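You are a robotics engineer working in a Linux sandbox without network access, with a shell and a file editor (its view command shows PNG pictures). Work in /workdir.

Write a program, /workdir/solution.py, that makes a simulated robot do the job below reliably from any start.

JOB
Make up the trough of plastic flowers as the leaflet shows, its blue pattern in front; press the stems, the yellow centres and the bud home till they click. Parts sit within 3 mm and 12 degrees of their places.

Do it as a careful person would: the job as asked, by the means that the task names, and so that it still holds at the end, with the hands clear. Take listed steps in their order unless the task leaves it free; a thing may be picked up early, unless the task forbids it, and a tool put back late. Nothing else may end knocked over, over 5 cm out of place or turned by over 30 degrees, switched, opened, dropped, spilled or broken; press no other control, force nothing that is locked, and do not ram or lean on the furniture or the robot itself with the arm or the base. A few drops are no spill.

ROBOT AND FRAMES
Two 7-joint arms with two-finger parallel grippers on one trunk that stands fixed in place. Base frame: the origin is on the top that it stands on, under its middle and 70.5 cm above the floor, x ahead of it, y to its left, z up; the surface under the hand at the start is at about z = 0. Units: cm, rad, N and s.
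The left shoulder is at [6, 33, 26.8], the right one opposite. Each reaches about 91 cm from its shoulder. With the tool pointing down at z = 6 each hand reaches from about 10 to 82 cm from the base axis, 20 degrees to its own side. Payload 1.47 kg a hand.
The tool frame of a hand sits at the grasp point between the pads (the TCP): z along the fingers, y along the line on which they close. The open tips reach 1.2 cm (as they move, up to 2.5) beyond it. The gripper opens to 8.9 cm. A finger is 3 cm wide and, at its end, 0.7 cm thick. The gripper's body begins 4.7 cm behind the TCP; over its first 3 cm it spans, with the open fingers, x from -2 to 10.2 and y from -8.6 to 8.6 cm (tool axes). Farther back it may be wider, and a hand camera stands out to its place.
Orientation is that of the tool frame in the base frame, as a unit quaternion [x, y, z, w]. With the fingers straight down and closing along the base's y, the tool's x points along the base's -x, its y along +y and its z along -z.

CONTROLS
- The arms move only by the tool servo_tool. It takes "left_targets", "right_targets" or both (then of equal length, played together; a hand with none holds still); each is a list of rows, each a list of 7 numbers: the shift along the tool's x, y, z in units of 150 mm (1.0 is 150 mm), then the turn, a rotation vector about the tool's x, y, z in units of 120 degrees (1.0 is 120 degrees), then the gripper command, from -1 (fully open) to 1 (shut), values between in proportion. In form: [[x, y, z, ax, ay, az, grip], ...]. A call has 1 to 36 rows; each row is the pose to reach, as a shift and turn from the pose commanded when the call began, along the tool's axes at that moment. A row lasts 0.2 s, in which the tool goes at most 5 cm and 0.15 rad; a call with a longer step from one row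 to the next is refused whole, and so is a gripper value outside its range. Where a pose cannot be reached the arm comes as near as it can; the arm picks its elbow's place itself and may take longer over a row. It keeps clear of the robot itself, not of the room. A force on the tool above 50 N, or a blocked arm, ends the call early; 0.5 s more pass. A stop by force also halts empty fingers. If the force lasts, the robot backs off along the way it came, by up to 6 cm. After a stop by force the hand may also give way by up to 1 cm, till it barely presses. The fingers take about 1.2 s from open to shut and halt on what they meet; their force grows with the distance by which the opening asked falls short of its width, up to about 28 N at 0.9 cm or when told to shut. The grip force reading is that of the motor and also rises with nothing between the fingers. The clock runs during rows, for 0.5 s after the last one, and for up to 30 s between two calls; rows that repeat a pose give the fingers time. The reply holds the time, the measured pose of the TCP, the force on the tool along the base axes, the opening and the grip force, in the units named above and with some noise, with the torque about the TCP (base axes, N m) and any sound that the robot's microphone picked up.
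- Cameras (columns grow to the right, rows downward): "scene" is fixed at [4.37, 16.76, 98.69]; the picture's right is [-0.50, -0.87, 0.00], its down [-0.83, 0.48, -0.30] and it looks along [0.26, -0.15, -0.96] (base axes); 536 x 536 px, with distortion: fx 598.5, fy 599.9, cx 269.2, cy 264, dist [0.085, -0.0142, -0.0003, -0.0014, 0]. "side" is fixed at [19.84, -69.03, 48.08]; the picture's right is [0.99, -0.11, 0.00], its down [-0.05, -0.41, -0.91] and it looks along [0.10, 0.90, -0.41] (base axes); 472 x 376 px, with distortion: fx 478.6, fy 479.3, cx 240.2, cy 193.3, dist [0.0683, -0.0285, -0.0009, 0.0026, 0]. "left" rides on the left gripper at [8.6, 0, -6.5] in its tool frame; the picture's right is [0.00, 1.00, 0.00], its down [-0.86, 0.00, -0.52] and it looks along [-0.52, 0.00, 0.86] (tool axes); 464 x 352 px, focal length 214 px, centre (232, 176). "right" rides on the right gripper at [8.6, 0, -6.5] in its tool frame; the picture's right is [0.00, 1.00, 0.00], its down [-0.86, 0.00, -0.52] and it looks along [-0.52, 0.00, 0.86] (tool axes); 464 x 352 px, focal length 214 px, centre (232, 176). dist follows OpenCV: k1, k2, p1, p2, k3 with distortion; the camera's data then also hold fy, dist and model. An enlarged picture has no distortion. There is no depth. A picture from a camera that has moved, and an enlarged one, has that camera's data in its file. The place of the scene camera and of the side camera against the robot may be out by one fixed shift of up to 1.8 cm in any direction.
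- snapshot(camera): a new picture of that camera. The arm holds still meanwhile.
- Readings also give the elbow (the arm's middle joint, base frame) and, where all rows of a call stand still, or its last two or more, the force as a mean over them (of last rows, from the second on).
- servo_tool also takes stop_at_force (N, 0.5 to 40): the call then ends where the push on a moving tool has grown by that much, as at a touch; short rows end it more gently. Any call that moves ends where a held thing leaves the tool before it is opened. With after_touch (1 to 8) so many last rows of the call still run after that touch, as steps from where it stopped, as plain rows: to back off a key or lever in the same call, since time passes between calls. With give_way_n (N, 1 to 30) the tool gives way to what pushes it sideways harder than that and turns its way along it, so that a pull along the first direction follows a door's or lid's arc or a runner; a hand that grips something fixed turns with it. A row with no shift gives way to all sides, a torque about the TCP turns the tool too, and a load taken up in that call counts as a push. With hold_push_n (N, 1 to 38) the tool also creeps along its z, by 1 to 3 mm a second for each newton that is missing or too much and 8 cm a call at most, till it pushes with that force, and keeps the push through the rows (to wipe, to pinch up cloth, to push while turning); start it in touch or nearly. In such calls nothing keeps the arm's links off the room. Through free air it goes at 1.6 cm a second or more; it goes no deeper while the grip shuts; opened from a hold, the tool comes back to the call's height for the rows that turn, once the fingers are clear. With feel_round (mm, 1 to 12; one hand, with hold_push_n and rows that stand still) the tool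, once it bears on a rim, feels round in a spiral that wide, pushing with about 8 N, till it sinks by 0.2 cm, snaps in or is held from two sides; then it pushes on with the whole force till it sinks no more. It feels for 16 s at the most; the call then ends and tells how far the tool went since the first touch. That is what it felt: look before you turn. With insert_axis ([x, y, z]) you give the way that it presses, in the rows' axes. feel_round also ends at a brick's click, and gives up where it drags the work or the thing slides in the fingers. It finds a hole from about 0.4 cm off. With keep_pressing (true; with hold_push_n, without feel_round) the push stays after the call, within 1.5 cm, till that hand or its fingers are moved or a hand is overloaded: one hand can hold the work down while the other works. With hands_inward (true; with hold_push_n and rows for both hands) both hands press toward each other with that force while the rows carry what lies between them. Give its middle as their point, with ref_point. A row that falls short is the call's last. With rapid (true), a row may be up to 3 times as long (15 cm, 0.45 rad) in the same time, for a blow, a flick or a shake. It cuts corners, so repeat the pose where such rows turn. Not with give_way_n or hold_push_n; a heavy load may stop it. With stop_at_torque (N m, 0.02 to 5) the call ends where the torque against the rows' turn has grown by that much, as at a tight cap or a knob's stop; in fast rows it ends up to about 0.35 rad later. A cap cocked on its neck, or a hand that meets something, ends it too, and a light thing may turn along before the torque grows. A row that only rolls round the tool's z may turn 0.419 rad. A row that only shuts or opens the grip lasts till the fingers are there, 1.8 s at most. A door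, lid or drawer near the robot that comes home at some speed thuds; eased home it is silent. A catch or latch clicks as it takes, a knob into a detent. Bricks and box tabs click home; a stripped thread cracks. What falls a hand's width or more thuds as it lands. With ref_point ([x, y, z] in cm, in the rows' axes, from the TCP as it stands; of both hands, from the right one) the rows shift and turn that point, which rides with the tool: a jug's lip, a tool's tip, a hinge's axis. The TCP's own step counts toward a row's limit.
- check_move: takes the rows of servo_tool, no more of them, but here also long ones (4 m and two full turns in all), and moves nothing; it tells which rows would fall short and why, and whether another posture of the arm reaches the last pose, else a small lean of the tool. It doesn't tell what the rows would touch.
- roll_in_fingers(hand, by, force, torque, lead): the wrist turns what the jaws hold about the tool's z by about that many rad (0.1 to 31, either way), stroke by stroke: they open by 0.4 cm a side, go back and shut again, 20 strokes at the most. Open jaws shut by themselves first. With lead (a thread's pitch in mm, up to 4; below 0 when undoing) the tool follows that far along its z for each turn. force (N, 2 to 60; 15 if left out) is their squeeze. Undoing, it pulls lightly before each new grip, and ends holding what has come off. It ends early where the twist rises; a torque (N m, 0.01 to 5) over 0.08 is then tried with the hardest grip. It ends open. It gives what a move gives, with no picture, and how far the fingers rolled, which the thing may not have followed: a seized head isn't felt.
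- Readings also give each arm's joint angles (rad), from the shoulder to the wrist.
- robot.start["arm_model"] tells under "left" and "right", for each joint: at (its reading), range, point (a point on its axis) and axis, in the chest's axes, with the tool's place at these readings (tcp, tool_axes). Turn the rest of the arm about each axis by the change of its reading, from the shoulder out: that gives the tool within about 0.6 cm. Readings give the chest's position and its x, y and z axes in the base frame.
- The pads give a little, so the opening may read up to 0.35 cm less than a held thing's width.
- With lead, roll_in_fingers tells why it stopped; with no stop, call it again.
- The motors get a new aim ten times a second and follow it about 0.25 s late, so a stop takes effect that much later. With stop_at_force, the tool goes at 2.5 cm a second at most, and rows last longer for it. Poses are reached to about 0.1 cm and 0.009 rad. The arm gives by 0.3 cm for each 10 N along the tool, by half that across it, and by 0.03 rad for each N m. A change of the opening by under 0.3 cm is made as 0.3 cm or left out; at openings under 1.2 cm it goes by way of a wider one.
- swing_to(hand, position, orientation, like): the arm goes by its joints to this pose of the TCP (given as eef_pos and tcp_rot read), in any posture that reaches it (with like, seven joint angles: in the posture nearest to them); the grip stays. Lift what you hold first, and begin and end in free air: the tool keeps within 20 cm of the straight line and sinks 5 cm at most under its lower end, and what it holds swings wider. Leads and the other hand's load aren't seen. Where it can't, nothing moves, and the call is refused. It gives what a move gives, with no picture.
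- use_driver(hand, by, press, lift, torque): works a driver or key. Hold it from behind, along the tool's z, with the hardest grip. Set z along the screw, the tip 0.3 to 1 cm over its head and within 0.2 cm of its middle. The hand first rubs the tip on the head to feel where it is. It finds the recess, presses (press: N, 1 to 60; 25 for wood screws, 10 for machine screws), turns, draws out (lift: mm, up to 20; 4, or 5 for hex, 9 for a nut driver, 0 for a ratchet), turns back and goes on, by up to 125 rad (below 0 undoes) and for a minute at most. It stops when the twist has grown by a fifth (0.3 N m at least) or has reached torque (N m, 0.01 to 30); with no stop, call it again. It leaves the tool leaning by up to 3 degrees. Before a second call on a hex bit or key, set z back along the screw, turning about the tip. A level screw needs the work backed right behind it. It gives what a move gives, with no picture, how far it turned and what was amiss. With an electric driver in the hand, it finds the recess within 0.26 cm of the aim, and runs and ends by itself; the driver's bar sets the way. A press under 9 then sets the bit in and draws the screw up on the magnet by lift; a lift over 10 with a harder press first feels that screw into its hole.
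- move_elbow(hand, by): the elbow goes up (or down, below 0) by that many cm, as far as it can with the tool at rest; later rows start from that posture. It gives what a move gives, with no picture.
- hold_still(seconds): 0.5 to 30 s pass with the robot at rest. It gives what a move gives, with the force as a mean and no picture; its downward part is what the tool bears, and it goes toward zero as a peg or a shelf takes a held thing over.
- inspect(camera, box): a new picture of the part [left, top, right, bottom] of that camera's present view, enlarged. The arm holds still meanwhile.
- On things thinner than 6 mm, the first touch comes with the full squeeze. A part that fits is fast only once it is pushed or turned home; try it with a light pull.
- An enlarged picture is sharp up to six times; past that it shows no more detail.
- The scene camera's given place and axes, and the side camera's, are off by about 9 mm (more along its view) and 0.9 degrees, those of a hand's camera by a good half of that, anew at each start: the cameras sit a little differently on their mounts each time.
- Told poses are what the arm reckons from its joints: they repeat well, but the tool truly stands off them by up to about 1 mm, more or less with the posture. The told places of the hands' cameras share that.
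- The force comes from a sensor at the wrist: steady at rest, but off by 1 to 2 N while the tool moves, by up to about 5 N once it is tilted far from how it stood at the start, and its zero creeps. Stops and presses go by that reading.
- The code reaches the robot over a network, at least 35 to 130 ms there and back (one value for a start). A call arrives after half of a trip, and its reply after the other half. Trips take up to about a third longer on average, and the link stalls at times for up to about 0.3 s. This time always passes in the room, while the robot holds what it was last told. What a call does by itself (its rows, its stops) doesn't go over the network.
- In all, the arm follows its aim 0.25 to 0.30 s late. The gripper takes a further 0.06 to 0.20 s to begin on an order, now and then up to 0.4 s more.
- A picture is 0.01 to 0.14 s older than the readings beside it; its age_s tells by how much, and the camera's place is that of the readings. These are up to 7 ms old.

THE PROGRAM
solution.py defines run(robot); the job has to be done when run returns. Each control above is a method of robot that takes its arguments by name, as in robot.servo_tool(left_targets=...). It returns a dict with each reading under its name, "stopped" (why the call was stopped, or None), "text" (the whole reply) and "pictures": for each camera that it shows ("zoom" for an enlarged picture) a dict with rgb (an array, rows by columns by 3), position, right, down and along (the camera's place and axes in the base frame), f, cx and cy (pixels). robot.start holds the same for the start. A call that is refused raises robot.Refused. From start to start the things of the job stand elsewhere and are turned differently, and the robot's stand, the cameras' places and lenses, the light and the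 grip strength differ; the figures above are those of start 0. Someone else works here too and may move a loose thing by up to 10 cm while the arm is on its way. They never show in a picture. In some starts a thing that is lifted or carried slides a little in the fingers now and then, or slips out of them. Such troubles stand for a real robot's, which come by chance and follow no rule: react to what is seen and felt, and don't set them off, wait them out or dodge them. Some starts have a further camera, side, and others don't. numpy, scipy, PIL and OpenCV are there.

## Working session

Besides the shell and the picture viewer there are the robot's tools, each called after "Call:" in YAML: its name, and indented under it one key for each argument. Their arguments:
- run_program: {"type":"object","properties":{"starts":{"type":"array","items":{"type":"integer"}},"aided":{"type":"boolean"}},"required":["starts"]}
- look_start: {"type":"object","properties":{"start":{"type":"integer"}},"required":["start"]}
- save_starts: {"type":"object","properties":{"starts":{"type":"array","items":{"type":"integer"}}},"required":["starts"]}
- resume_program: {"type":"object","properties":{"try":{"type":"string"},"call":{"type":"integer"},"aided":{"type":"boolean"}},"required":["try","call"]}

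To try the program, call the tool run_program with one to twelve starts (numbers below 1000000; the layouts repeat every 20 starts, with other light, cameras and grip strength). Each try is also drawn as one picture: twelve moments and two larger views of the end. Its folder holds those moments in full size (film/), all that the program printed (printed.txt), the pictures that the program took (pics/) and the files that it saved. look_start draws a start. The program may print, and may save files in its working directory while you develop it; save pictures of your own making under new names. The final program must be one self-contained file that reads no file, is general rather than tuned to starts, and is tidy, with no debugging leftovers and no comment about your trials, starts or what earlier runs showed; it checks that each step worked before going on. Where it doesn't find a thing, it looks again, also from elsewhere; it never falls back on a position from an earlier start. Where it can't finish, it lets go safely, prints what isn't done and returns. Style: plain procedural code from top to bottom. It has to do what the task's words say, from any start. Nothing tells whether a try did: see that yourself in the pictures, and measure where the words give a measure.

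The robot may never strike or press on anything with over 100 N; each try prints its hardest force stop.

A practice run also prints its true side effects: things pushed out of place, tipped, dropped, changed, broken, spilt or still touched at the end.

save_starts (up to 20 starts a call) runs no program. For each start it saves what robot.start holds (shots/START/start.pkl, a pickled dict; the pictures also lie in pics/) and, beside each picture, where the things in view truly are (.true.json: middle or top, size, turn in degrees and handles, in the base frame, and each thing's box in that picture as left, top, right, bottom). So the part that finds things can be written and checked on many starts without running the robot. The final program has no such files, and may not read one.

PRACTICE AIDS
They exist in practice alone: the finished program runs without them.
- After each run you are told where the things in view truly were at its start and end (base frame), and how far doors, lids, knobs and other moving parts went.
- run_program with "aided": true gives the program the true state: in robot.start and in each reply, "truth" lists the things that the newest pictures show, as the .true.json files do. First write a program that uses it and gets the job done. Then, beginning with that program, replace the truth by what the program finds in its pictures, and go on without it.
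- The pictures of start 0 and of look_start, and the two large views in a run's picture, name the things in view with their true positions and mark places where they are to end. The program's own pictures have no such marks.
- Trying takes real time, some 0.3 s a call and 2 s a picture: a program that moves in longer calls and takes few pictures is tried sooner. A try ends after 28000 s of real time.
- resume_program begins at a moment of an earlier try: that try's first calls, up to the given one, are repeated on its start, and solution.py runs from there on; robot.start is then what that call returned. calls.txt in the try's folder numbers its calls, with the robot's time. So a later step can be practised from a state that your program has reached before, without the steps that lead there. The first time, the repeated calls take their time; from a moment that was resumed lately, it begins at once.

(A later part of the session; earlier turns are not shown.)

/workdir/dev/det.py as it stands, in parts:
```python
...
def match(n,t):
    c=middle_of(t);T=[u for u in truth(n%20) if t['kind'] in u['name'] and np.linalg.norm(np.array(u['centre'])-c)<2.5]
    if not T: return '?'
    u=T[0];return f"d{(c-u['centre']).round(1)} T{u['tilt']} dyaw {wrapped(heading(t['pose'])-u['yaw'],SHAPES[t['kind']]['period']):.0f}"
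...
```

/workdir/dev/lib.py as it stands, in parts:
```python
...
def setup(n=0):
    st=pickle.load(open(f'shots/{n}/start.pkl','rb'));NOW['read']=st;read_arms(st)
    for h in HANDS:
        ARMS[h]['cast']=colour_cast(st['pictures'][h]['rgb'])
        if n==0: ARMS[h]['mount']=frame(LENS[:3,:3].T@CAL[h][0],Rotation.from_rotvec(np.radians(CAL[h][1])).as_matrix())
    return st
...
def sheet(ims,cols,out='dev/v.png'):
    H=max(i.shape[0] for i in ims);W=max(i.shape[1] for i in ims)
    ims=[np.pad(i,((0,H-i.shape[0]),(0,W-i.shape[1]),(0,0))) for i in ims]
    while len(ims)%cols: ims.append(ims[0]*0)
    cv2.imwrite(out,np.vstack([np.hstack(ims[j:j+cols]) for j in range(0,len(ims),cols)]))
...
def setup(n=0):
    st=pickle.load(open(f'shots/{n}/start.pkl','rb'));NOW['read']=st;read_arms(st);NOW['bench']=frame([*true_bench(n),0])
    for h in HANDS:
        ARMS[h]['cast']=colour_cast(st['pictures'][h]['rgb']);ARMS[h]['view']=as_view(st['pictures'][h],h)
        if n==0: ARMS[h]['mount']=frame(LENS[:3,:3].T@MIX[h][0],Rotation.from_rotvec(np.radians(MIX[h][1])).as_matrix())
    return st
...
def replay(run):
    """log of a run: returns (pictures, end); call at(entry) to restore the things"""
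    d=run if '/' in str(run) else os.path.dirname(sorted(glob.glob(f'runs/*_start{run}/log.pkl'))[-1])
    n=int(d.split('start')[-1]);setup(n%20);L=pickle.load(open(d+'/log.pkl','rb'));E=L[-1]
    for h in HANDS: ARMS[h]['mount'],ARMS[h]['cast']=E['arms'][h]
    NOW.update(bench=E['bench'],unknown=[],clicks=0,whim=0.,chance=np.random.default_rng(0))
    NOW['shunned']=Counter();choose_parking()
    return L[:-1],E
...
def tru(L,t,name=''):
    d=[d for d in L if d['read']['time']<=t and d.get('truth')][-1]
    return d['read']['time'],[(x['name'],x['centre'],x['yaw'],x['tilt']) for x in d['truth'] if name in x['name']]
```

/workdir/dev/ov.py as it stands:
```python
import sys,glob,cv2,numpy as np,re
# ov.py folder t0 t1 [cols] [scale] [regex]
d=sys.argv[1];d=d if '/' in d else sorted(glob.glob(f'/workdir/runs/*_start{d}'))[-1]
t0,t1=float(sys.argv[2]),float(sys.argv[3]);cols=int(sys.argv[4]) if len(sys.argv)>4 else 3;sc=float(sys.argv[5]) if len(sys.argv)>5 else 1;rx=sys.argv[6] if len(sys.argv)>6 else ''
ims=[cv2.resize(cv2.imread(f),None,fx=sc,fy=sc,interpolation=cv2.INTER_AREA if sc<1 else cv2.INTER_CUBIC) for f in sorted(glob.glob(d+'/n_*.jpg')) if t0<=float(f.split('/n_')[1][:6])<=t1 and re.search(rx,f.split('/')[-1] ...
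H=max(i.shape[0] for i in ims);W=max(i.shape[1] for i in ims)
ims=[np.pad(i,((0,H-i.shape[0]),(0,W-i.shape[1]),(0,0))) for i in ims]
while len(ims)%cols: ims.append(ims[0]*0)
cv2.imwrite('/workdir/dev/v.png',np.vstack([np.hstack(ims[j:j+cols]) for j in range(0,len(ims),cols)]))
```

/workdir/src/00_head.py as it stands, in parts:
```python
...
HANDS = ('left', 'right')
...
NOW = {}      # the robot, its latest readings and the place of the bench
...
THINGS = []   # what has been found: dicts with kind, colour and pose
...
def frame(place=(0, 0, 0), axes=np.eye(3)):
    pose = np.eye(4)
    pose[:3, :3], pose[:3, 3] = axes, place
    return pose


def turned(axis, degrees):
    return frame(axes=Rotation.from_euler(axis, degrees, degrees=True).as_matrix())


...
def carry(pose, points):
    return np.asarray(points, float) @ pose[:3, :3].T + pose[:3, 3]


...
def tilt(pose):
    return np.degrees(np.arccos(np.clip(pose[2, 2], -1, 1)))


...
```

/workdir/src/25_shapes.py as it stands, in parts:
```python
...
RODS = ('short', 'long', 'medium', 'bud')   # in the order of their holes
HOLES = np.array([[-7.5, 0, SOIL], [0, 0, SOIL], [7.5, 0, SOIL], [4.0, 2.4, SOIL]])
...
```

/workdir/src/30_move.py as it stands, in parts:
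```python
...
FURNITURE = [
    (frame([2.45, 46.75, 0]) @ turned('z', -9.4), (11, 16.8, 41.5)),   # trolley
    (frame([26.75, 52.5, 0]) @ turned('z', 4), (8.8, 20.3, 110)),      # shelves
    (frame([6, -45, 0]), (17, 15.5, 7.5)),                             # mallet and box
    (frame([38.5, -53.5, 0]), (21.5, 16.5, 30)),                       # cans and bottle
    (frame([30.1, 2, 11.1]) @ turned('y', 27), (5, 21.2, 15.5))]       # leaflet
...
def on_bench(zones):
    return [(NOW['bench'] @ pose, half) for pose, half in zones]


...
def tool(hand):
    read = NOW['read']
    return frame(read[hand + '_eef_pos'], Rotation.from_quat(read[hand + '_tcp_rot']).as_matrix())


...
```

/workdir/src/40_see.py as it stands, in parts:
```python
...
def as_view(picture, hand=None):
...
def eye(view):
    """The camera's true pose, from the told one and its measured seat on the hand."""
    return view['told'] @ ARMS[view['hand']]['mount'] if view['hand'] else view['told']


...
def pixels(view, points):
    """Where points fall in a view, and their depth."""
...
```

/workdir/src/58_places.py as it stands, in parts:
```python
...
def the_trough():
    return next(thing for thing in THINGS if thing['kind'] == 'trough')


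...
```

```bash
cd /workdir && cp -r src src_bak_031 && for s in 60 62 63 68 69 70 71; do echo "== $s"; awk '/examine-bud/{f=1} f' runs/030_start$s/notes.txt | cut -c1-150 | head -24; done
```

```text
== 60
2059 examine-bud s0.68 [44.02  0.54  9.97] d [ 0.    0.08 -0.1 ] r [ 0.  0. -2.] T0
2066 GRIP bud green right c2 lean 0 yaw 343 w1.96 gap 1.92 F27.8 [-1.   0.1  0.6] off [-0.   -0.06 -0.03] seat
2070 grasp-bud s0.81 [-0.01 -0.06 18.14] d [ 0.02 -0.04 -0.03] r [ 0.  0. -0.] gap 1.92
2070 grasp-bud s0.81 [-0.   -0.07 18.13] d [ 0.04 -0.04 -0.04] r [0. 0. 4.] gap 1.92
2088 holes-trough s0.97 [30.58  8.11  4.23] d [0.06 0.07 0.07] r [0. 0. 0.] 
2089 grasp-bud s0.71 [ 0.24 -0.03 18.15] d [0.25 0.03 0.01] r [-0.  1.  1.] gap 1.92
2089 grasp-bud s0.67 [ 0.26 -0.03 18.11] d [ 0.27  0.03 -0.03] r [-0.  1. -3.] gap 1.92
2102 thread (0, 0) left 2.40 entry 2.50 lean -1 yaw 300 off [0. 0.] [-1.1  0.   1.1]
2107 thread (1, 0) left 2.40 entry 2.50 lean -1 yaw 300 off [-0.03  0.01] [-1.   0.1  0.9]
2112 thread (-1, 0) left 2.38 entry 2.50 lean -1 yaw 300 off [0.03 0.06] [-1.1  0.2  1. ]
2118 thread (0, 1) left 2.37 entry 2.50 lean -1 yaw 300 off [-0.05  0.05] [-0.9 -0.1  1. ]
2122 thread (0, -1) left 2.37 entry 2.50 lean -1 yaw 300 off [-0.03  0.02] [-1.   0.   0.9]
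2130 thread (1, 1) left 0.01 entry 2.50 lean -1 yaw 300 off [ 0.06 -0.01] [-1.1  0.1  2.1]
2143 touch 0.04 [-1.   0.3  1.2]
2146 ['heard: snap']
2146 push 3 True [-1.9 -1.7 11.8] [ 0.01  0.02 -0.14]
2153 END swings 50
== 62
2147 examine-bud s0.60 [43.89 10.52  9.93] d [-0.    0.02 -0.15] r [0. 0. 0.] T0
2154 GRIP bud green left c2 lean 0 yaw 210 w1.96 gap 1.92 F28.3 [-0.1 -0.2  0.6] off [ 0.   -0.06 -0.02] seat
2158 grasp-bud s0.79 [ 0.09 -0.   18.07] d [ 0.02  0.01 -0.11] r [-0.  0. -0.] gap 1.92
2158 grasp-bud s0.80 [ 0.08 -0.   18.1 ] d [-0.    0.01 -0.08] r [-0.  0. -8.] gap 1.92
2176 holes-trough s1.06 [30.36 17.89  4.11] d [-0.1  -0.16 -0.  ] r [ 0.  0. -0.] 
2177 grasp-bud s0.70 [ 0.11  0.05 18.09] d [0.02 0.05 0.02] r [-0.  0.  2.] gap 1.92
2177 grasp-bud s0.70 [ 0.07  0.03 18.05] d [-0.02  0.03 -0.02] r [-0. -0.  5.] gap 1.92
2192 thread (0, 0) left 0.02 entry 2.50 lean 0 yaw 302 off [-0.05  0.05] [-0.1 -0.4  3.3]
2206 touch 0.13 [-0.3 -0.1  1.2]
2208 ['heard: snap']
2208 push 3 True [-1.4 -0.2 13. ] [ 0.05 -0.02 -0.17]
2237 END swings 104
== 63
2044 examine-bud s0.58 [44.04  5.45  9.95] d [ 0.01 -0.01 -0.12] r [ 0.  0. -4.] T0
2044 TROUBLE the green bud is not where it was
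2104 trough [30.54 12.98  0.8 ] -90.00000000000001 23.115459442138672 [30.47 12.9   0.73]
2104 found [('bud', 'green', array([44.06,  5.44, 10.07]), 0)] []
2121 examine-bud s0.64 [44.04  5.51  9.92] d [-0.02  0.07 -0.15] r [ 0. -0. -3.] T0
2128 GRIP bud green left c2 lean -1 yaw 207 w1.96 gap 1.9 F27.8 [-0.3  1.   1. ] off [-0.   -0.07  0.02] seat
2131 grasp-bud s0.79 [ 0.12 -0.01 18.2 ] d [ 0.06  0.06 -0.02] r [-0.  0.  1.] gap 1.9
2131 grasp-bud s0.80 [ 0.09 -0.01 18.25] d [0.04 0.05 0.04] r [-0.  0.  5.] gap 1.9
2148 holes-trough s0.37 [30.52 13.21  4.15] d [0.05 0.3  0.02] r [0. 0. 0.] 
2150 grasp-bud s0.72 [ 0.58  0.   18.18] d [ 0.47  0.02 -0.02] r [-0.  2. -1.] gap 1.9
2150 grasp-bud s0.75 [ 0.65  0.   18.24] d [0.53 0.01 0.04] r [-0.  2. -0.] gap 1.9
2162 thread (0, 0) left 2.41 entry 2.50 lean -2 yaw 300 off [ 0.06 -0.07] [-0.4  0.8  1.5]
2167 thread (1, 0) left 2.39 entry 2.50 lean -2 yaw 300 off [ 0.01 -0.11] [-0.3  0.9  1.7]
2172 thread (-1, 0) left 2.39 entry 2.50 lean -2 yaw 300 off [ 0.05 -0.02] [-0.6  0.8  1.6]
2176 thread (0, 1) left 2.40 entry 2.50 lean -2 yaw 300 off [-0.01 -0.11] [-0.3  0.8  1.5]
2181 thread (0, -1) left 2.40 entry 2.50 lean -2 yaw 300 off [ 0.04 -0.07] [-0.5  0.8  1.5]
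2186 thread (1, 1) left 2.39 entry 2.50 lean -2 yaw 300 off [ 0.05 -0.07] [-0.3  1.2  1.8]
2190 thread (-1, -1) left 2.39 entry 2.50 lean -2 yaw 300 off [ 0.05 -0.04] [-0.2  0.9  1.9]
2195 thread (1, -1) left 2.35 entry 2.50 lean -2 yaw 300 off [ 0.02 -0.03] [-0.6  0.4  1.6]
2200 thread (-1, 1) left 2.38 entry 2.50 lean -2 yaw 300 off [ 0.02 -0.02] [-0.8  0.9  1.8]
2205 thread (2, 0) left 2.34 entry 2.50 lean -2 yaw 300 off [ 0.06 -0.13] [-0.4  0.5  1.6]
2210 thread (-2, 0) left 2.31 entry 2.50 lean -2 yaw 300 off [-0.02  0.02] [-0.5  0.8  1.8]
2210 TROUBLE the part does not go on
2299 trough [30.54 12.98  0.8 ] -90.00000000000001 22.32791519165039 [30.52 13.21  0.75]
== 68
2049 examine-bud s0.57 [44.11  5.49 10.05] d [ 0.08  0.02 -0.02] r [-0.  0. -8.] T0
2049 TROUBLE the green bud is not where it was
2109 trough [30.5  13.07  0.8 ] -90.00000000000001 22.705875396728516 [30.61 12.99  0.83]
2109 found [('bud', 'green', array([44.08,  5.45, 10.07]), 0)] []
2126 examine-bud s0.63 [44.01  5.57 10.01] d [-0.07  0.12 -0.06] r [ 0.  0. -1.] T0
2133 GRIP bud green left c4 lean 0 yaw 224 w1.96 gap 1.91 F27.4 [-0.1  0.2  0.7] off [-0.02 -0.    0.04] seat
2137 grasp-bud s0.81 [ 0.09 -0.02 18.23] d [ 0.02 -0.01 -0.  ] r [ 0.  0. -1.] gap 1.91
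2137 grasp-bud s0.79 [ 0.1  -0.02 18.22] d [ 0.04 -0.01 -0.01] r [ 0.  0. -2.] gap 1.91
2153 holes-trough s0.87 [30.41 13.04  4.18] d [-0.2   0.05 -0.05] r [ 0.  0. -0.] 
2154 grasp-bud s0.67 [-1.14 -1.02 18.07] d [-1.22 -0.99 -0.16] r [ 3. -4.  6.] gap 1.91
2154 grasp-bud s0.62 [-3.34 -1.   17.9 ] d [-3.42 -0.98 -0.33] r [  1. -12.  23.] gap 1.91
2167 thread (0, 0) left 2.37 entry 2.50 lean 4 yaw 305 off [-0.03  0.03] [-0.2  0.   1.5]
2172 thread (1, 0) left 2.37 entry 2.50 lean 4 yaw 305 off [ 0.03 -0.04] [-0.2  0.2  1.6]
2176 thread (-1, 0) left 2.38 entry 2.50 lean 4 yaw 305 off [ 0.08 -0.05] [-0.2  0.2  1.2]
2181 thread (0, 1) left 2.36 entry 2.50 lean 4 yaw 305 off [ 0.01 -0.03] [-0.1  0.1  1. ]
2186 thread (0, -1) left 2.37 entry 2.50 lean 4 yaw 305 off [ 0.01 -0.02] [-0.1 -0.2  1.2]
2190 thread (1, 1) left 2.37 entry 2.50 lean 4 yaw 305 off [ 0.03 -0.08] [-0.4 -0.2  1. ]
2195 thread (-1, -1) left 2.38 entry 2.50 lean 4 yaw 305 off [ 0.03 -0.06] [-0.1  0.3  0.9]
2202 thread (1, -1) left -0.01 entry 2.50 lean 4 yaw 305 off [ 0.05 -0.09] [-0.5  0.1  3.3]
2215 touch 0.09 [-0.3  0.4  1.1]
2217 ['heard: snap']
2217 push 2 True [-0.9  0.5  8. ] [ 0.    0.05 -0.1 ]
2240 END swings 43
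== 69
2737 examine-bud s0.68 [44.04  0.53 10.06] d [-0.05  0.08 -0.01] r [ 0.  0. -6.] T0
2744 GRIP bud green left c1 lean 0 yaw 309 w1.96 gap 1.92 F27.7 [-1.6  1.   1. ] off [0.05 0.01 0.02] seat
2747 grasp-bud s0.87 [ 0.03  0.14 18.22] d [0.08 0.03 0.  ] r [-0.  0. -1.] gap 1.92
2747 grasp-bud s0.88 [-0.02  0.13 18.39] d [0.04 0.02 0.17] r [-0.  1. -4.] gap 1.92
2768 holes-trough s0.42 [30.5   8.01  4.15] d [ 0.07 -0.09  0.02] r [0. 0. 0.] 
2769 grasp-bud s0.82 [ 0.    0.11 18.21] d [-0.03 -0.02 -0.01] r [ 0. -0.  2.] gap 1.92
2769 grasp-bud s0.84 [-0.02  0.11 18.29] d [-0.05 -0.03  0.07] r [0. 0. 4.] gap 1.92
2780 thread (0, 0) left 2.51 entry 2.50 lean 0 yaw 106 off [-0.03 -0.11] [-1.6  1.4  1.4]
2785 thread (1, 0) left 2.50 entry 2.50 lean 0 yaw 106 off [ 0.   -0.08] [-1.6  1.2  0.9]
2790 thread (-1, 0) left 2.51 entry 2.50 lean 0 yaw 106 off [-0.01 -0.07] [-1.3  0.9  1.5]
2795 thread (0, 1) left 2.51 entry 2.50 lean 0 yaw 106 off [-0.01 -0.11] [-1.6  0.9  1.5]
2799 thread (0, -1) left 2.49 entry 2.50 lean 0 yaw 106 off [ 0.06 -0.04] [-1.4  0.4  1.3]
2804 thread (1, 1) left 2.49 entry 2.50 lean 0 yaw 106 off [ 0.09 -0.05] [-1.5  0.8  1.5]
2809 thread (-1, -1) left 2.51 entry 2.50 lean 0 yaw 106 off [ 0.06 -0.07] [-1.4  0.7  1.5]
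2814 thread (1, -1) left 2.51 entry 2.50 lean 0 yaw 106 off [-0.02 -0.06] [-1.1  0.9  1.5]
2819 thread (-1, 1) left 2.49 entry 2.50 lean 0 yaw 106 off [-0.01 -0.08] [-1.4  0.9  1.6]
2823 thread (2, 0) left 2.47 entry 2.50 lean 0 yaw 106 off [-0.01 -0.06] [-1.6  0.8  1.6]
2828 thread (-2, 0) left 2.46 entry 2.50 lean 0 yaw 106 off [-0.01 -0.09] [-1.6  1.   1.3]
2829 TROUBLE the part does not go on
2845 holes-trough s0.58 [30.49  8.03  4.2 ] d [-0.01  0.02  0.05] r [0. 0. 0.] 
2846 grasp-bud s0.81 [ 0.72 -0.15 18.19] d [ 0.71 -0.27 -0.02] r [ 1.  2. -1.] gap 1.92
2846 grasp-bud s0.80 [ 0.59 -0.14 18.2 ] d [ 0.58 -0.26 -0.01] r [ 1.  2. -0.] gap 1.92
2858 thread (0, 0) left 2.43 entry 2.50 lean -3 yaw 105 off [ 0.01 -0.12] [-1.6  1.   1.2]
2862 thread (1, 0) left 2.43 entry 2.50 lean -3 yaw 105 off [ 0.09 -0.03] [-1.2  1.   1.4]
== 70
2399 examine-bud s0.67 [43.99  5.39  9.96] d [ 0.02 -0.25 -0.1 ] r [-1. -0.  9.] T1
2406 GRIP bud green right c3 lean 0 yaw 39 w1.96 gap 1.9 F27.8 [-0.4 -1.   0.1] off [0.01 0.01 0.02] seat
2410 grasp-bud s0.81 [ 0.02 -0.18 18.25] d [ 0.05 -0.07  0.03] r [ 0.  0. -0.] gap 1.9
2410 grasp-bud s0.82 [ 0.04 -0.18 18.27] d [ 0.06 -0.07  0.05] r [ 0.  0. -3.] gap 1.9
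2428 holes-trough s1.58 [30.19 12.87  3.91] d [-0.21 -0.2  -0.16] r [ 0.  0. -0.] 
2430 grasp-bud s0.77 [-0.88 -0.13 18.3 ] d [-0.91  0.04  0.05] r [-0. -3. -1.] gap 1.9
2430 grasp-bud s0.78 [-1.34 -0.07 18.33] d [-1.36  0.11  0.08] r [-0. -5. -4.] gap 1.9
2443 thread (0, 0) left 2.55 entry 2.50 lean 3 yaw 299 off [-0.    0.06] [-0.4 -0.7  0.5]
2448 thread (1, 0) left 2.56 entry 2.50 lean 3 yaw 299 off [-0.03  0.07] [-0.5 -0.6  0.6]
2452 thread (-1, 0) left 2.55 entry 2.50 lean 3 yaw 299 off [0.02 0.09] [-0.5 -0.6  0.8]
2458 thread (0, 1) left 2.53 entry 2.50 lean 3 yaw 299 off [0.   0.07] [-0.3 -0.8  0.6]
2463 thread (0, -1) left 2.53 entry 2.50 lean 3 yaw 299 off [0.02 0.08] [-0.5 -0.6  0.5]
2468 thread (1, 1) left 2.54 entry 2.50 lean 3 yaw 299 off [0.01 0.07] [-0.5 -0.8  0.6]
2473 thread (-1, -1) left 2.54 entry 2.50 lean 3 yaw 299 off [ 0.01 -0.  ] [-0.4 -0.6  0.7]
2478 thread (1, -1) left 2.53 entry 2.50 lean 3 yaw 299 off [-0.01  0.04] [-0.4 -0.9  1.1]
2483 thread (-1, 1) left 2.53 entry 2.50 lean 3 yaw 299 off [-0.03  0.08] [-0.7 -1.   0.5]
2488 thread (2, 0) left 2.52 entry 2.50 lean 3 yaw 299 off [-0.03  0.03] [-0.2 -1.   0.4]
2494 thread (-2, 0) left 2.53 entry 2.50 lean 3 yaw 299 off [-0.01  0.07] [-0.5 -0.8  0.6]
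2494 TROUBLE the part does not go on
2512 holes-trough s1.30 [30.19 12.86  3.92] d [ 0.01 -0.    0.01] r [0. 0. 0.] 
2513 grasp-bud s0.77 [ 0.52  0.31 18.25] d [ 1.41  0.44 -0.05] r [-2.  5.  3.] gap 1.9
2513 grasp-bud s0.77 [ 0.5   0.31 18.36] d [1.38 0.45 0.06] r [-2.  5. 15.] gap 1.9
2526 thread (0, 0) left 2.57 entry 2.50 lean -2 yaw 302 off [-0.07  0.07] [-0.3 -0.8  0.7]
2531 thread (1, 0) left 2.60 entry 2.50 lean -2 yaw 302 off [0.   0.02] [-0.1 -0.6  0.5]
== 71
1924 examine-bud s0.72 [43.98  0.54 10.02] d [-0.07  0.04 -0.04] r [ 0.  0. -3.] T0
1930 GRIP bud green right c2 lean 0 yaw 312 w1.96 gap 1.92 F28.1 [-0.1 -1.8  1. ] off [-0.07 -0.08  0.07] seat
1934 grasp-bud s0.81 [ 0.   -0.02 18.33] d [ 0.1  -0.04  0.06] r [ 0.  0. -1.] gap 1.92
1934 grasp-bud s0.81 [-0.03 -0.02 18.47] d [ 0.07 -0.04  0.2 ] r [ 0.  0. -1.] gap 1.92
1949 holes-trough s0.33 [30.54  8.13  4.18] d [-0.03  0.18  0.03] r [0. 0. 0.] 
1950 grasp-bud s0.62 [-0.59 -0.1  18.38] d [-0.59 -0.08  0.06] r [ 0. -2.  0.] gap 1.92
1950 grasp-bud s0.66 [-0.7  -0.1  18.55] d [-0.7  -0.08  0.22] r [ 0. -2. -0.] gap 1.92
1962 thread (0, 0) left 2.35 entry 2.50 lean 2 yaw 300 off [0.01 0.  ] [-0.3 -1.9  1.1]
1967 thread (1, 0) left 2.33 entry 2.50 lean 2 yaw 300 off [-0.01  0.06] [-0.6 -1.5  1.3]
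1972 thread (-1, 0) left 2.34 entry 2.50 lean 2 yaw 300 off [-0.01  0.05] [-0.2 -1.9  1.4]
1977 thread (0, 1) left 2.32 entry 2.50 lean 2 yaw 300 off [-0.04  0.07] [ 0.  -2.1  0.8]
1982 thread (0, -1) left 2.33 entry 2.50 lean 2 yaw 300 off [-0.03  0.09] [-0.7 -2.1  1.1]
1986 thread (1, 1) left 2.33 entry 2.50 lean 2 yaw 300 off [-0.02  0.05] [-0.9 -1.6  1.1]
1991 thread (-1, -1) left 2.32 entry 2.50 lean 2 yaw 300 off [0.01 0.09] [-0.1 -1.5  1.1]
1996 thread (1, -1) left 2.33 entry 2.50 lean 2 yaw 300 off [0.04 0.08] [ 0.1 -1.9  1.1]
2000 thread (-1, 1) left 2.32 entry 2.50 lean 2 yaw 300 off [-0.02  0.06] [-0.1 -2.   1. ]
2005 thread (2, 0) left 2.30 entry 2.50 lean 2 yaw 300 off [0.04 0.1 ] [-0.3 -1.8  1.4]
2010 thread (-2, 0) left 2.27 entry 2.50 lean 2 yaw 300 off [-0.04  0.03] [-0.3 -1.8  1. ]
2011 TROUBLE the part does not go on
2037 holes-trough s0.39 [30.54  7.92  4.18] d [-0.   -0.21 -0.  ] r [ 0.  0. -0.] 
2038 grasp-bud s0.83 [ 0.74  0.58 18.28] d [ 1.33  0.68 -0.11] r [-2.  5.  4.] gap 1.92
2038 grasp-bud s0.83 [ 0.72  0.58 18.3 ] d [ 1.31  0.69 -0.08] r [-2.  5. 16.] gap 1.92
2053 thread (0, 0) left 0.03 entry 2.50 lean -3 yaw 124 off [0.01 0.04] [ 0.1 -2.2  2.7]
2069 touch 0.13 [ 0.1 -1.8  1.3]
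```

```bash
cd /workdir && python dev/ov.py 70 2399 2431 3 1 && cp dev/v.png dev/v1.png && python dev/ov.py 69 2737 2770 3 1
```

```text
(no output)
```

View /workdir/dev/v1.png

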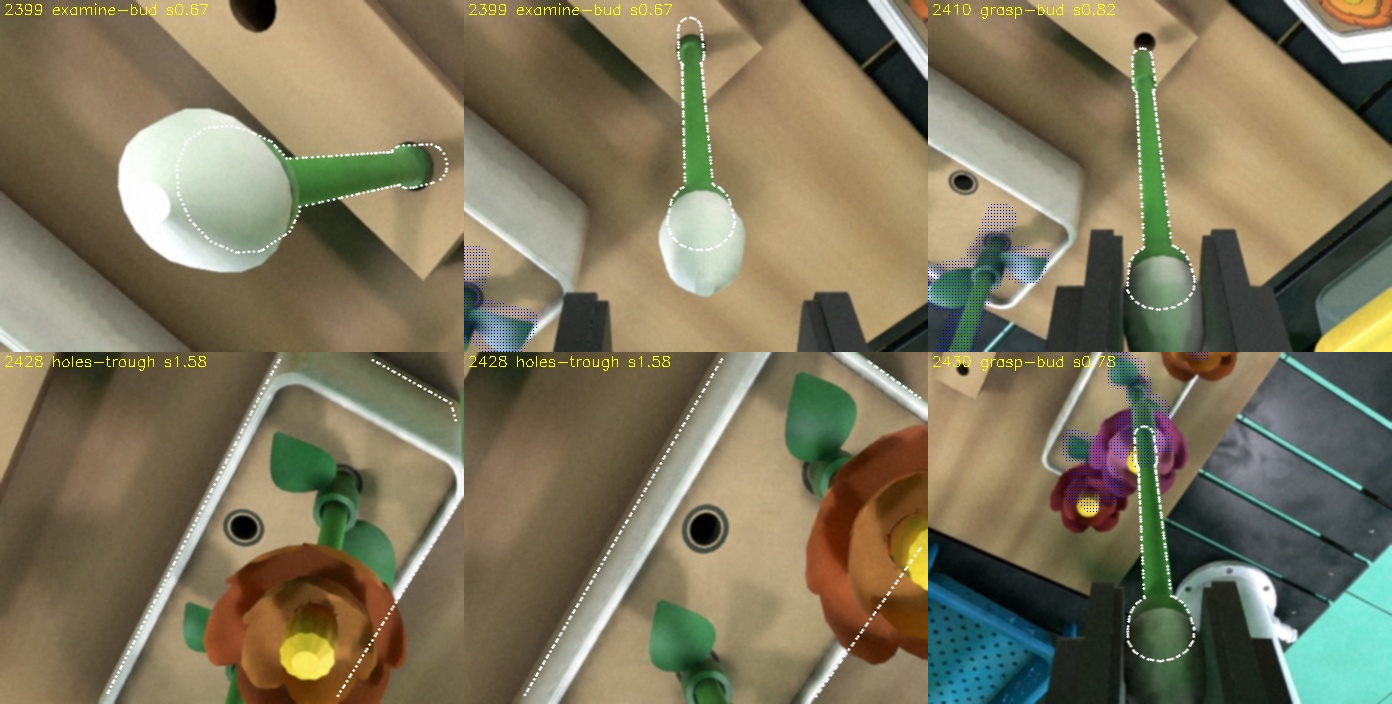

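View /workdir/dev/v.png

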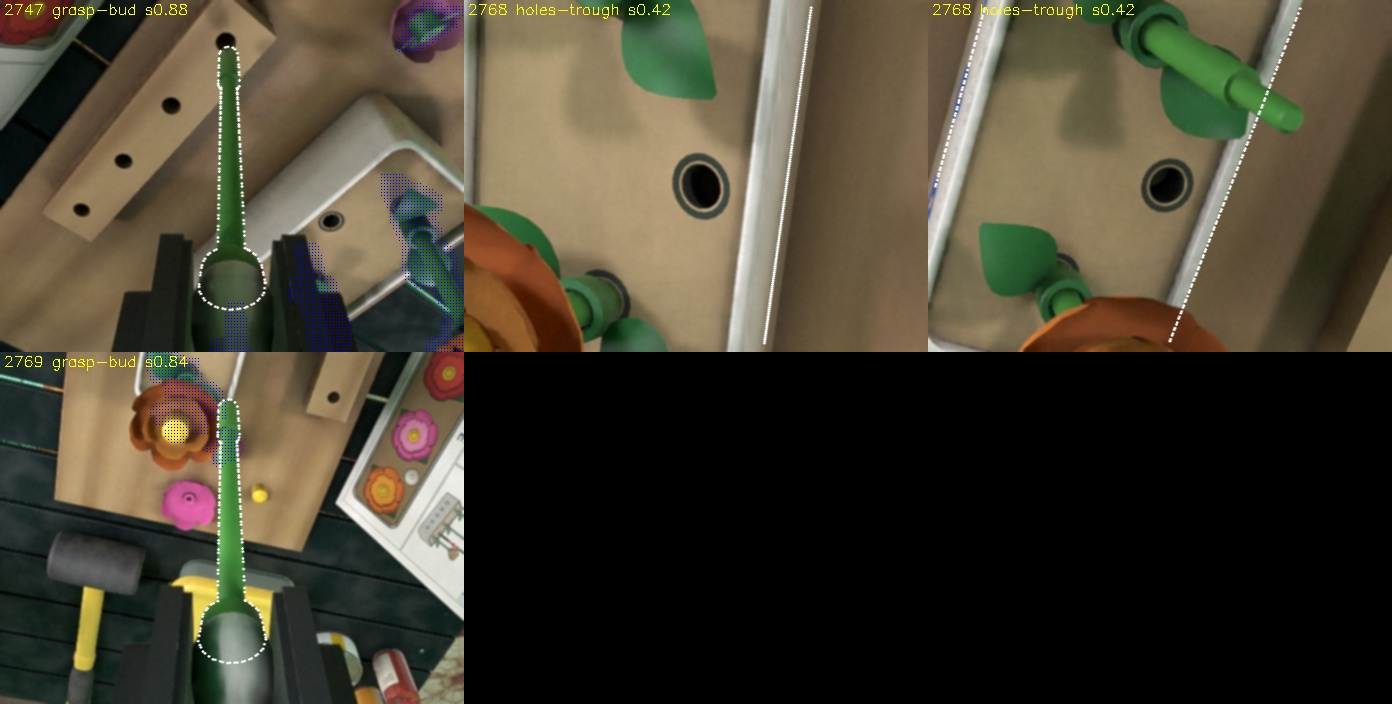

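```bash
cd /workdir && export OMP_NUM_THREADS=1 && cat > dev/r12.py <<'E'
from lib import *
import re
for n in sys.argv[1:]:
    L,E=replay(f'runs/030_start{n}')
    notes=open(f'runs/030_start{n}/notes.txt').read().split('\n')
    ev=E['views']
    print('==',n)
    for l in notes:
        m=re.match(r'(\d+) thread (\(.*?\)) left (\S+) entry 2.50',l)
        if not m: continue
        t=float(m[1])
        c=[c for c in E['calls'] if c[2]['time']<=t+0.5][-1][2]
        e=[v for v in ev if v['time']<=t][-1]
        h=[h for h in HANDS if e['load'][h]][0];ld=e['load'][h]
        if ld['kind']!='bud' and m[2]!='(0, 0)': continue
        g=[v for v in ev if v['time']==e['time']]
        grasp=g[0]['pose']
        NOW['read']=c
        THINGS[:]=[dict(x) for x in e['things']]
        hole=carry(the_trough()['pose'],HOLES[RODS.index(ld['kind'])])
        foot=(tool(h)@grasp)[:3,3]
        tt=[x for x in tru(L,t,'trough')[1]][0]
        th=carry(frame([*tt[1][:2],0.8])@turned('z',tt[2]),HOLES[RODS.index(ld['kind'])])
        print(t,ld['kind'],h,m[2],m[3],'foot-hole',(foot-hole)[:2].round(2),'hole-true',(hole-th).round(2),'tilt',round(tilt(tool(h)@grasp),1))
E
python dev/r12.py 60 62 68 69 70 71 2>&1 | cut -c1-130 | awk 'NR<=110'
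```

```text
== 60
595.0 short right (0, 0) 0.14 foot-hole [-0.    0.05] hole-true [-0.    0.   -0.05] tilt 0.4
673.0 medium right (0, 0) 0.12 foot-hole [0.02 0.03] hole-true [ 0.05  0.02 -0.07] tilt 0.1
747.0 long right (0, 0) 0.12 foot-hole [0.04 0.01] hole-true [ 0.02  0.04 -0.05] tilt 0.3
2102.0 bud right (0, 0) 2.40 foot-hole [-0.03  0.02] hole-true [0.08 0.11 0.03] tilt 0.1
2107.0 bud right (1, 0) 2.40 foot-hole [-0.04  0.02] hole-true [0.08 0.11 0.03] tilt 0.4
2112.0 bud right (-1, 0) 2.38 foot-hole [ 0.07 -0.04] hole-true [0.08 0.11 0.03] tilt 0.1
2118.0 bud right (0, 1) 2.37 foot-hole [0.01 0.12] hole-true [0.08 0.11 0.03] tilt 0.2
2122.0 bud right (0, -1) 2.37 foot-hole [-0.09  0.05] hole-true [0.08 0.11 0.03] tilt 0.4
2130.0 bud right (1, 1) 0.01 foot-hole [0.06 0.17] hole-true [0.08 0.11 0.03] tilt 0.2
== 62
785.0 short left (0, 0) 0.12 foot-hole [0.06 0.01] hole-true [-0.09  0.03 -0.13] tilt 0.4
857.0 medium left (0, 0) 0.11 foot-hole [-0.06 -0.05] hole-true [-0.13  0.03 -0.13] tilt 0.2
935.0 long left (0, 0) 0.09 foot-hole [-0.01 -0.  ] hole-true [-0.04  0.05 -0.09] tilt 0.3
2192.0 bud left (0, 0) 0.02 foot-hole [-0.02 -0.02] hole-true [-0.13 -0.11 -0.09] tilt 0.2
== 68
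566.0 short right (0, 0) 0.17 foot-hole [0.01 0.02] hole-true [ 0.1 -0.  -0. ] tilt 0.1
645.0 medium right (0, 0) 0.13 foot-hole [ 0.02 -0.  ] hole-true [0.11 0.   0.02] tilt 0.3
732.0 long right (0, 0) 0.04 foot-hole [-0.01  0.02] hole-true [ 0.11 -0.01  0.03] tilt 0.0
2167.0 bud left (0, 0) 2.37 foot-hole [-0.05  0.01] hole-true [-0.1   0.04 -0.02] tilt 0.1
2172.0 bud left (1, 0) 2.37 foot-hole [-0.06  0.05] hole-true [-0.1   0.04 -0.02] tilt 0.1
2176.0 bud left (-1, 0) 2.38 foot-hole [ 0.11 -0.16] hole-true [-0.1   0.04 -0.02] tilt 0.1
2181.0 bud left (0, 1) 2.36 foot-hole [0.16 0.05] hole-true [-0.1   0.04 -0.02] tilt 0.1
2186.0 bud left (0, -1) 2.37 foot-hole [-0.1  -0.08] hole-true [-0.1   0.04 -0.02] tilt 0.1
2190.0 bud left (1, 1) 2.37 foot-hole [0.07 0.13] hole-true [-0.1   0.04 -0.02] tilt 0.0
2195.0 bud left (-1, -1) 2.38 foot-hole [-0.02 -0.27] hole-true [-0.1   0.04 -0.02] tilt 0.1
2202.0 bud left (1, -1) -0.01 foot-hole [-0.06 -0.04] hole-true [-0.1   0.04 -0.02] tilt 0.3
== 69
569.0 short right (0, 0) 0.07 foot-hole [ 0.   -0.04] hole-true [-0.05 -0.04 -0.05] tilt 0.1
657.0 medium right (0, 0) 0.15 foot-hole [-0.02 -0.  ] hole-true [ 0.09 -0.07 -0.11] tilt 0.5
744.0 long right (0, 0) 2.48 foot-hole [-0.05  0.14] hole-true [-0.07  0.1  -0.07] tilt 0.5
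2780.0 bud left (0, 0) 2.51 foot-hole [-0.02  0.04] hole-true [-0.01  0.01 -0.05] tilt 0.5
2785.0 bud left (1, 0) 2.50 foot-hole [ 0.09 -0.32] hole-true [-0.01  0.01 -0.05] tilt 0.3
2790.0 bud left (-1, 0) 2.51 foot-hole [-0.06  0.19] hole-true [-0.01  0.01 -0.05] tilt 0.4
2795.0 bud left (0, 1) 2.51 foot-hole [-0.28 -0.05] hole-true [-0.01  0.01 -0.05] tilt 0.3
2799.0 bud left (0, -1) 2.49 foot-hole [ 0.28 -0.05] hole-true [-0.01  0.01 -0.05] tilt 0.3
2804.0 bud left (1, 1) 2.49 foot-hole [-0.14 -0.19] hole-true [-0.01  0.01 -0.05] tilt 0.4
2809.0 bud left (-1, -1) 2.51 foot-hole [0.26 0.14] hole-true [-0.01  0.01 -0.05] tilt 0.3
2814.0 bud left (1, -1) 2.51 foot-hole [ 0.2  -0.26] hole-true [-0.01  0.01 -0.05] tilt 0.3
2819.0 bud left (-1, 1) 2.49 foot-hole [-0.07  0.  ] hole-true [-0.01  0.01 -0.05] tilt 0.3
2823.0 bud left (2, 0) 2.47 foot-hole [ 0.13 -0.41] hole-true [-0.01  0.01 -0.05] tilt 0.3
2828.0 bud left (-2, 0) 2.46 foot-hole [-0.08  0.15] hole-true [-0.01  0.01 -0.05] tilt 0.1
2858.0 bud left (0, 0) 2.43 foot-hole [-0.11 -0.22] hole-true [-0.01  0.03  0.  ] tilt 0.4
2862.0 bud left (1, 0) 2.43 foot-hole [ 0.04 -0.04] hole-true [-0.01  0.03  0.  ] tilt 0.5
2867.0 bud left (-1, 0) 2.42 foot-hole [0.06 0.09] hole-true [-0.01  0.03  0.  ] tilt 0.3
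2872.0 bud left (0, 1) 2.43 foot-hole [-0.12 -0.16] hole-true [-0.01  0.03  0.  ] tilt 0.3
2877.0 bud left (0, -1) 2.41 foot-hole [-0.    0.06] hole-true [-0.01  0.03  0.  ] tilt 0.3
2881.0 bud left (1, 1) 2.41 foot-hole [ 0.01 -0.11] hole-true [-0.01  0.03  0.  ] tilt 0.4
2886.0 bud left (-1, -1) 2.39 foot-hole [0.11 0.14] hole-true [-0.01  0.03  0.  ] tilt 0.1
2891.0 bud left (1, -1) 2.39 foot-hole [ 0.15 -0.05] hole-true [-0.01  0.03  0.  ] tilt 0.1
2896.0 bud left (-1, 1) 2.40 foot-hole [-0.18  0.11] hole-true [-0.01  0.03  0.  ] tilt 0.2
2900.0 bud left (2, 0) 2.37 foot-hole [ 0.12 -0.43] hole-true [-0.01  0.03  0.  ] tilt 0.2
2905.0 bud left (-2, 0) 2.36 foot-hole [-0.07  0.27] hole-true [-0.01  0.03  0.  ] tilt 0.2
3020.0 bud left (0, 0) 13.73 foot-hole [-0.03 -0.06] hole-true [ 0.05  0.05 -0.09] tilt 0.2
3025.0 bud left (1, 0) 13.63 foot-hole [0.08 0.07] hole-true [ 0.05  0.05 -0.09] tilt 0.0
3030.0 bud left (-1, 0) 13.61 foot-hole [-0.08 -0.05] hole-true [ 0.05  0.05 -0.09] tilt 0.1
3042.0 bud left (0, 1) 2.42 foot-hole [ 0.17 -0.15] hole-true [ 0.05  0.05 -0.09] tilt 0.0
3046.0 bud left (0, -1) 2.40 foot-hole [0.07 0.04] hole-true [ 0.05  0.05 -0.09] tilt 0.5
3051.0 bud left (1, 1) 2.40 foot-hole [ 0.26 -0.01] hole-true [ 0.05  0.05 -0.09] tilt 0.1
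3056.0 bud left (-1, -1) 2.39 foot-hole [-0.26 -0.03] hole-true [ 0.05  0.05 -0.09] tilt 0.1
3060.0 bud left (1, -1) 2.38 foot-hole [0.01 0.23] hole-true [ 0.05  0.05 -0.09] tilt 0.1
3065.0 bud left (-1, 1) 2.38 foot-hole [ 0.02 -0.26] hole-true [ 0.05  0.05 -0.09] tilt 0.2
3070.0 bud left (2, 0) 2.38 foot-hole [0.25 0.23] hole-true [ 0.05  0.05 -0.09] tilt 0.3
3074.0 bud left (-2, 0) 2.35 foot-hole [-0.15 -0.24] hole-true [ 0.05  0.05 -0.09] tilt 0.2
3523.0 bud left (0, 0) 14.01 foot-hole [0.18 0.07] hole-true [ 0.08  0.04 -0.05] tilt 0.4
3530.0 bud left (1, 0) 13.24 foot-hole [0.04 0.02] hole-true [ 0.08  0.04 -0.05] tilt 0.3
3535.0 bud left (-1, 0) 13.27 foot-hole [-0.12 -0.19] hole-true [ 0.08  0.04 -0.05] tilt 0.1
3539.0 bud left (0, 1) 13.34 foot-hole [0.33 0.02] hole-true [ 0.08  0.04 -0.05] tilt 0.1
3552.0 bud left (0, -1) 2.03 foot-hole [-0.14  0.03] hole-true [ 0.08  0.04 -0.05] tilt 0.1
3556.0 bud left (1, 1) 2.02 foot-hole [ 0.2  -0.01] hole-true [ 0.08  0.04 -0.05] tilt 0.2
3561.0 bud left (-1, -1) 2.04 foot-hole [-0.24 -0.13] hole-true [ 0.08  0.04 -0.05] tilt 0.4
3566.0 bud left (1, -1) 2.04 foot-hole [-0.   0.2] hole-true [ 0.08  0.04 -0.05] tilt 0.3
3570.0 bud left (-1, 1) 2.01 foot-hole [ 0.1  -0.21] hole-true [ 0.08  0.04 -0.05] tilt 0.1
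3575.0 bud left (2, 0) 2.03 foot-hole [0.09 0.27] hole-true [ 0.08  0.04 -0.05] tilt 0.2
3580.0 bud left (-2, 0) 2.01 foot-hole [ 0.02 -0.31] hole-true [ 0.08  0.04 -0.05] tilt 0.3
== 70
698.0 short right (0, 0) 0.11 foot-hole [-0.03  0.04] hole-true [-0.01 -0.04 -0.05] tilt 0.2
776.0 medium right (0, 0) 0.13 foot-hole [0.06 0.06] hole-true [-0.07 -0.21 -0.27] tilt 0.3
856.0 long right (0, 0) 0.14 foot-hole [0.09 0.  ] hole-true [-0.1   0.07 -0.13] tilt 0.4
2443.0 bud right (0, 0) 2.55 foot-hole [0.08 0.06] hole-true [-0.39 -0.12 -0.29] tilt 0.3
2448.0 bud right (1, 0) 2.56 foot-hole [-0.12  0.22] hole-true [-0.39 -0.12 -0.29] tilt 0.2
2452.0 bud right (-1, 0) 2.55 foot-hole [0.16 0.  ] hole-true [-0.39 -0.12 -0.29] tilt 0.3
2458.0 bud right (0, 1) 2.53 foot-hole [0.08 0.15] hole-true [-0.39 -0.12 -0.29] tilt 0.2
2463.0 bud right (0, -1) 2.53 foot-hole [0.   0.02] hole-true [-0.39 -0.12 -0.29] tilt 0.3
2468.0 bud right (1, 1) 2.54 foot-hole [-0.01  0.25] hole-true [-0.39 -0.12 -0.29] tilt 0.2
2473.0 bud right (-1, -1) 2.54 foot-hole [ 0.03 -0.16] hole-true [-0.39 -0.12 -0.29] tilt 0.3
2478.0 bud right (1, -1) 2.53 foot-hole [-0.25  0.07] hole-true [-0.39 -0.12 -0.29] tilt 0.2
2483.0 bud right (-1, 1) 2.53 foot-hole [0.26 0.04] hole-true [-0.39 -0.12 -0.29] tilt 0.3
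2488.0 bud right (2, 0) 2.52 foot-hole [-0.08  0.26] hole-true [-0.39 -0.12 -0.29] tilt 0.3
2494.0 bud right (-2, 0) 2.53 foot-hole [ 0.07 -0.22] hole-true [-0.39 -0.12 -0.29] tilt 0.2
2526.0 bud right (0, 0) 2.57 foot-hole [-0.08  0.01] hole-true [-0.38 -0.12 -0.28] tilt 0.2
2531.0 bud right (1, 0) 2.60 foot-hole [0.06 0.24] hole-true [-0.38 -0.12 -0.28] tilt 0.5
2536.0 bud right (-1, 0) 2.58 foot-hole [ 0.09 -0.17] hole-true [-0.38 -0.12 -0.28] tilt 0.2
2541.0 bud right (0, 1) 2.55 foot-hole [0.08 0.26] hole-true [-0.38 -0.12 -0.28] tilt 0.3
2547.0 bud right (0, -1) 2.56 foot-hole [-0.1 -0. ] hole-true [-0.38 -0.12 -0.28] tilt 0.4
2552.0 bud right (1, 1) 2.54 foot-hole [0.04 0.27] hole-true [-0.38 -0.12 -0.28] tilt 0.1
2557.0 bud right (-1, -1) 2.54 foot-hole [-0.03 -0.18] hole-true [-0.38 -0.12 -0.28] tilt 0.1
2562.0 bud right (1, -1) 2.53 foot-hole [-0.21  0.28] hole-true [-0.38 -0.12 -0.28] tilt 0.4
2567.0 bud right (-1, 1) 2.48 foot-hole [0.45 0.08] hole-true [-0.38 -0.12 -0.28] tilt 0.6
2572.0 bud right (2, 0) 2.46 foot-hole [-0.06  0.29] hole-true [-0.38 -0.12 -0.28] tilt 0.2
2578.0 bud right (-2, 0) 2.42 foot-hole [ 0.14 -0.21] hole-true [-0.38 -0.12 -0.28] tilt 0.1
2722.0 bud right (0, 0) 2.56 foot-hole [ 0.13 -0.02] hole-true [-0.28 -0.18 -0.28] tilt 0.3
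2727.0 bud right (1, 0) 2.56 foot-hole [-0.03  0.28] hole-true [-0.28 -0.18 -0.28] tilt 0.2
2732.0 bud right (-1, 0) 2.59 foot-hole [ 0.05 -0.06] hole-true [-0.28 -0.18 -0.28] tilt 0.3
2737.0 bud right (0, 1) 2.58 foot-hole [0.12 0.24] hole-true [-0.28 -0.18 -0.28] tilt 0.4
2742.0 bud right (0, -1) 2.55 foot-hole [0.04 0.11] hole-true [-0.28 -0.18 -0.28] tilt 0.6
2748.0 bud right (1, 1) 2.54 foot-hole [-0.01  0.14] hole-true [-0.28 -0.18 -0.28] tilt 0.2
2753.0 bud right (-1, -1) 2.54 foot-hole [ 0.01 -0.06] hole-true [-0.28 -0.18 -0.28] tilt 0.5
2758.0 bud right (1, -1) 2.52 foot-hole [-0.14  0.09] hole-true [-0.28 -0.18 -0.28] tilt 0.0
2763.0 bud right (-1, 1) 2.52 foot-hole [ 0.06 -0.  ] hole-true [-0.28 -0.18 -0.28] tilt 0.4
```

```bash
cd /workdir && cat dev/c1.py dev/c2.py | head -70; grep -n "leant" runs/030_start*/notes.txt | cut -c1-220; ls runs/030_start69 | grep -v '^n_' ; ls runs/030_start69/film
```

```text
exec(open('dev/lib.py').read())
for run in sys.argv[1:]:
    L,E=replay(run);n=run[-3:]
    for c,a,r in E['calls']:
        if 'leant' in r['text'] or "robot's body" in r['text'] or 'other arm' in r['text']:
            NOW['read']=r;h='left' if 'left_targets' in a or a.get('hand')=='left' else 'right';q=joints_now(h);things_at(E,r['time'])
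            P=arm_points(h,q)[0];ar=surroundings(h,[])
            zs=[]
            for k,(inward,half) in enumerate(ar['zones']):
                g=np.linalg.norm(np.maximum(abs(carry(inward,P))-half,0),axis=1)-ARM_BALLS[:,3];j=g.argmin()
                if g[j]<5: zs.append(f'z{k} {g[j]:.1f} ball{j} L{ARM_LINK[j]} {P[j].round(0)}')
            R=ar['robot'];g=cdist(P,R[:,:3])-R[:,3]-ARM_BALLS[:,3,None];g[ARM_LINK<3]=99;i,j=np.unravel_index(g.argmin(),g.shape)
            b=hand_balls(opening(h));hb=carry(tool(h),b[:,:3]);gh=cdist(hb,R[:,:3])-R[:,3]-b[:,3,None];u,v=np.unravel_index(gh.argmin(),gh.shape)
            print(n,round(r['time']),h,'LEANT' if 'leant' in r['text'] else 'BODY',[l[9:] for l in r['text'].split('\n') if 'leant' in l],q.round(2),tool(h)[:3,3],'room',arm_room(h,q,ar).round(1),zs,f'robot {g[i,j]:.1f} ball{i} {P[i].round(0)} {R[j].round(0)} hand {gh[u,v]:.1f} {b[u].round(1)} {R[v].round(0)}','bench',E['bench'][:2,3].round(1))
exec(open('dev/lib.py').read())
D=[]
for run in sys.argv[1:]:
    L,E=replay(run);n=run[-3:];prev=None
    for c,a,r in E['calls']:
        if prev is not None and c in('servo_tool','swing_to'):
            h='left' if 'left_targets' in a or a.get('hand')=='left' else 'right'
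            q0,q1=np.array(prev[h+'_joint angles']),np.array(r[h+'_joint angles'])
            if c=='servo_tool' and len(a[h+'_targets'])>3 and not r['stopped'] and 'out of reach' not in r['text']:
                NOW['read']=prev;P0=tool(h);Q=np.vstack([q0,led(h,q0,[P0@frame(np.array(w[:3])*15,Rotation.from_rotvec(np.array(w[3:6])*120,degrees=True).as_matrix()) for w in a[h+'_targets']])[:,0],q1])
                if abs(Q[-2]-q1).max()>.25: Q=np.linspace(q0,q1,12)
            else: Q=np.linspace(q0,q1,4)
            D.append(dict(n=n,t=r['time'],h=h,Q=Q,bench=E['bench'],lean=[l for l in r['text'].split('\n') if 'leant' in l],signs=ARMS[h]['signs'],P=arm_points(h,Q)))
        prev=r
pickle.dump(D,open('/tmp/arms.pkl','wb'))
runs/030_start62/notes.txt:96:1271 TEXT stopped in row 10 (left hand): the arm was blocked (forearm on something outside); the commanded pose is now the measured one ['the left forearm leant on something, up to 55 N', 's
runs/030_start64/notes.txt:39:654 TEXT stopped in row 4 (left hand): the arm was blocked (forearm on something outside); the commanded pose is now the measured one ['the left forearm leant on something, up to 43 N', 'sto
runs/030_start64/notes.txt:41:655 TEXT None ['the left forearm leant on something, up to 8 N']
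runs/030_start64/notes.txt:44:780 TEXT None ['the left forearm leant on something, up to 6 N']
runs/030_start64/notes.txt:46:797 TEXT None ['the left forearm leant on something, up to 21 N']
runs/030_start64/notes.txt:47:799 TEXT stopped in row 5 (left hand): the arm was blocked (forearm on something outside); the commanded pose is now the measured one ['the left forearm leant on something, up to 57 N', 'sto
runs/030_start69/notes.txt:263:3145 TEXT None ['the left upper arm leant on something, up to 15 N']
runs/030_start69/notes.txt:264:3151 TEXT None ['the left upper arm leant on something, up to 23 N']
calls.txt
film
film.png
log.pkl
notes.txt
pics
printed.txt
solution.py
00_0s.png
01_55s.png
02_179s.png
03_296s.png
04_589s.png
05_904s.png
06_1257s.png
07_1549s.png
08_2129s.png
09_2621s.png
10_3394s.png
11_3611s.png
```

```bash
cd /workdir && cat > dev/r13.py <<'E'
from lib import *
# draw trolley zone into the scene / side pictures of a start
ims=[]
for n in map(int,sys.argv[1:]):
    st=setup(n)
    for cam in ('scene','side'):
        if cam not in st['pictures']: continue
        v=as_view(st['pictures'][cam]);im=np.ascontiguousarray(st['pictures'][cam]['rgb'][:,:,::-1]);k=1.4;im=cv2.resize(im,None,fx=k,fy=k,interpolation=cv2.INTER_CUBIC)
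        for pose,half in on_bench(FURNITURE[:2]):
            h=np.array(half,float);h[2]=min(h[2],70)
            for ax in range(3):
                for a,b in product((-1,1),repeat=2):
                    p=np.insert([a,b],ax,0).astype(float);P=np.array([p+np.eye(3)[ax]*t for t in np.linspace(-1,1,40)])*h;P=P[P[:,2]>=0]
                    if len(P):
                        u,d=pixels(v,carry(pose,P))
                        for w in u[d>2]: cv2.circle(im,tuple((w*k).astype(int).tolist()),1,(0,0,255),-1)
        ims.append(im)
sheet(ims,2)
E
python dev/r13.py 2 9
```

```text
(no output)
```

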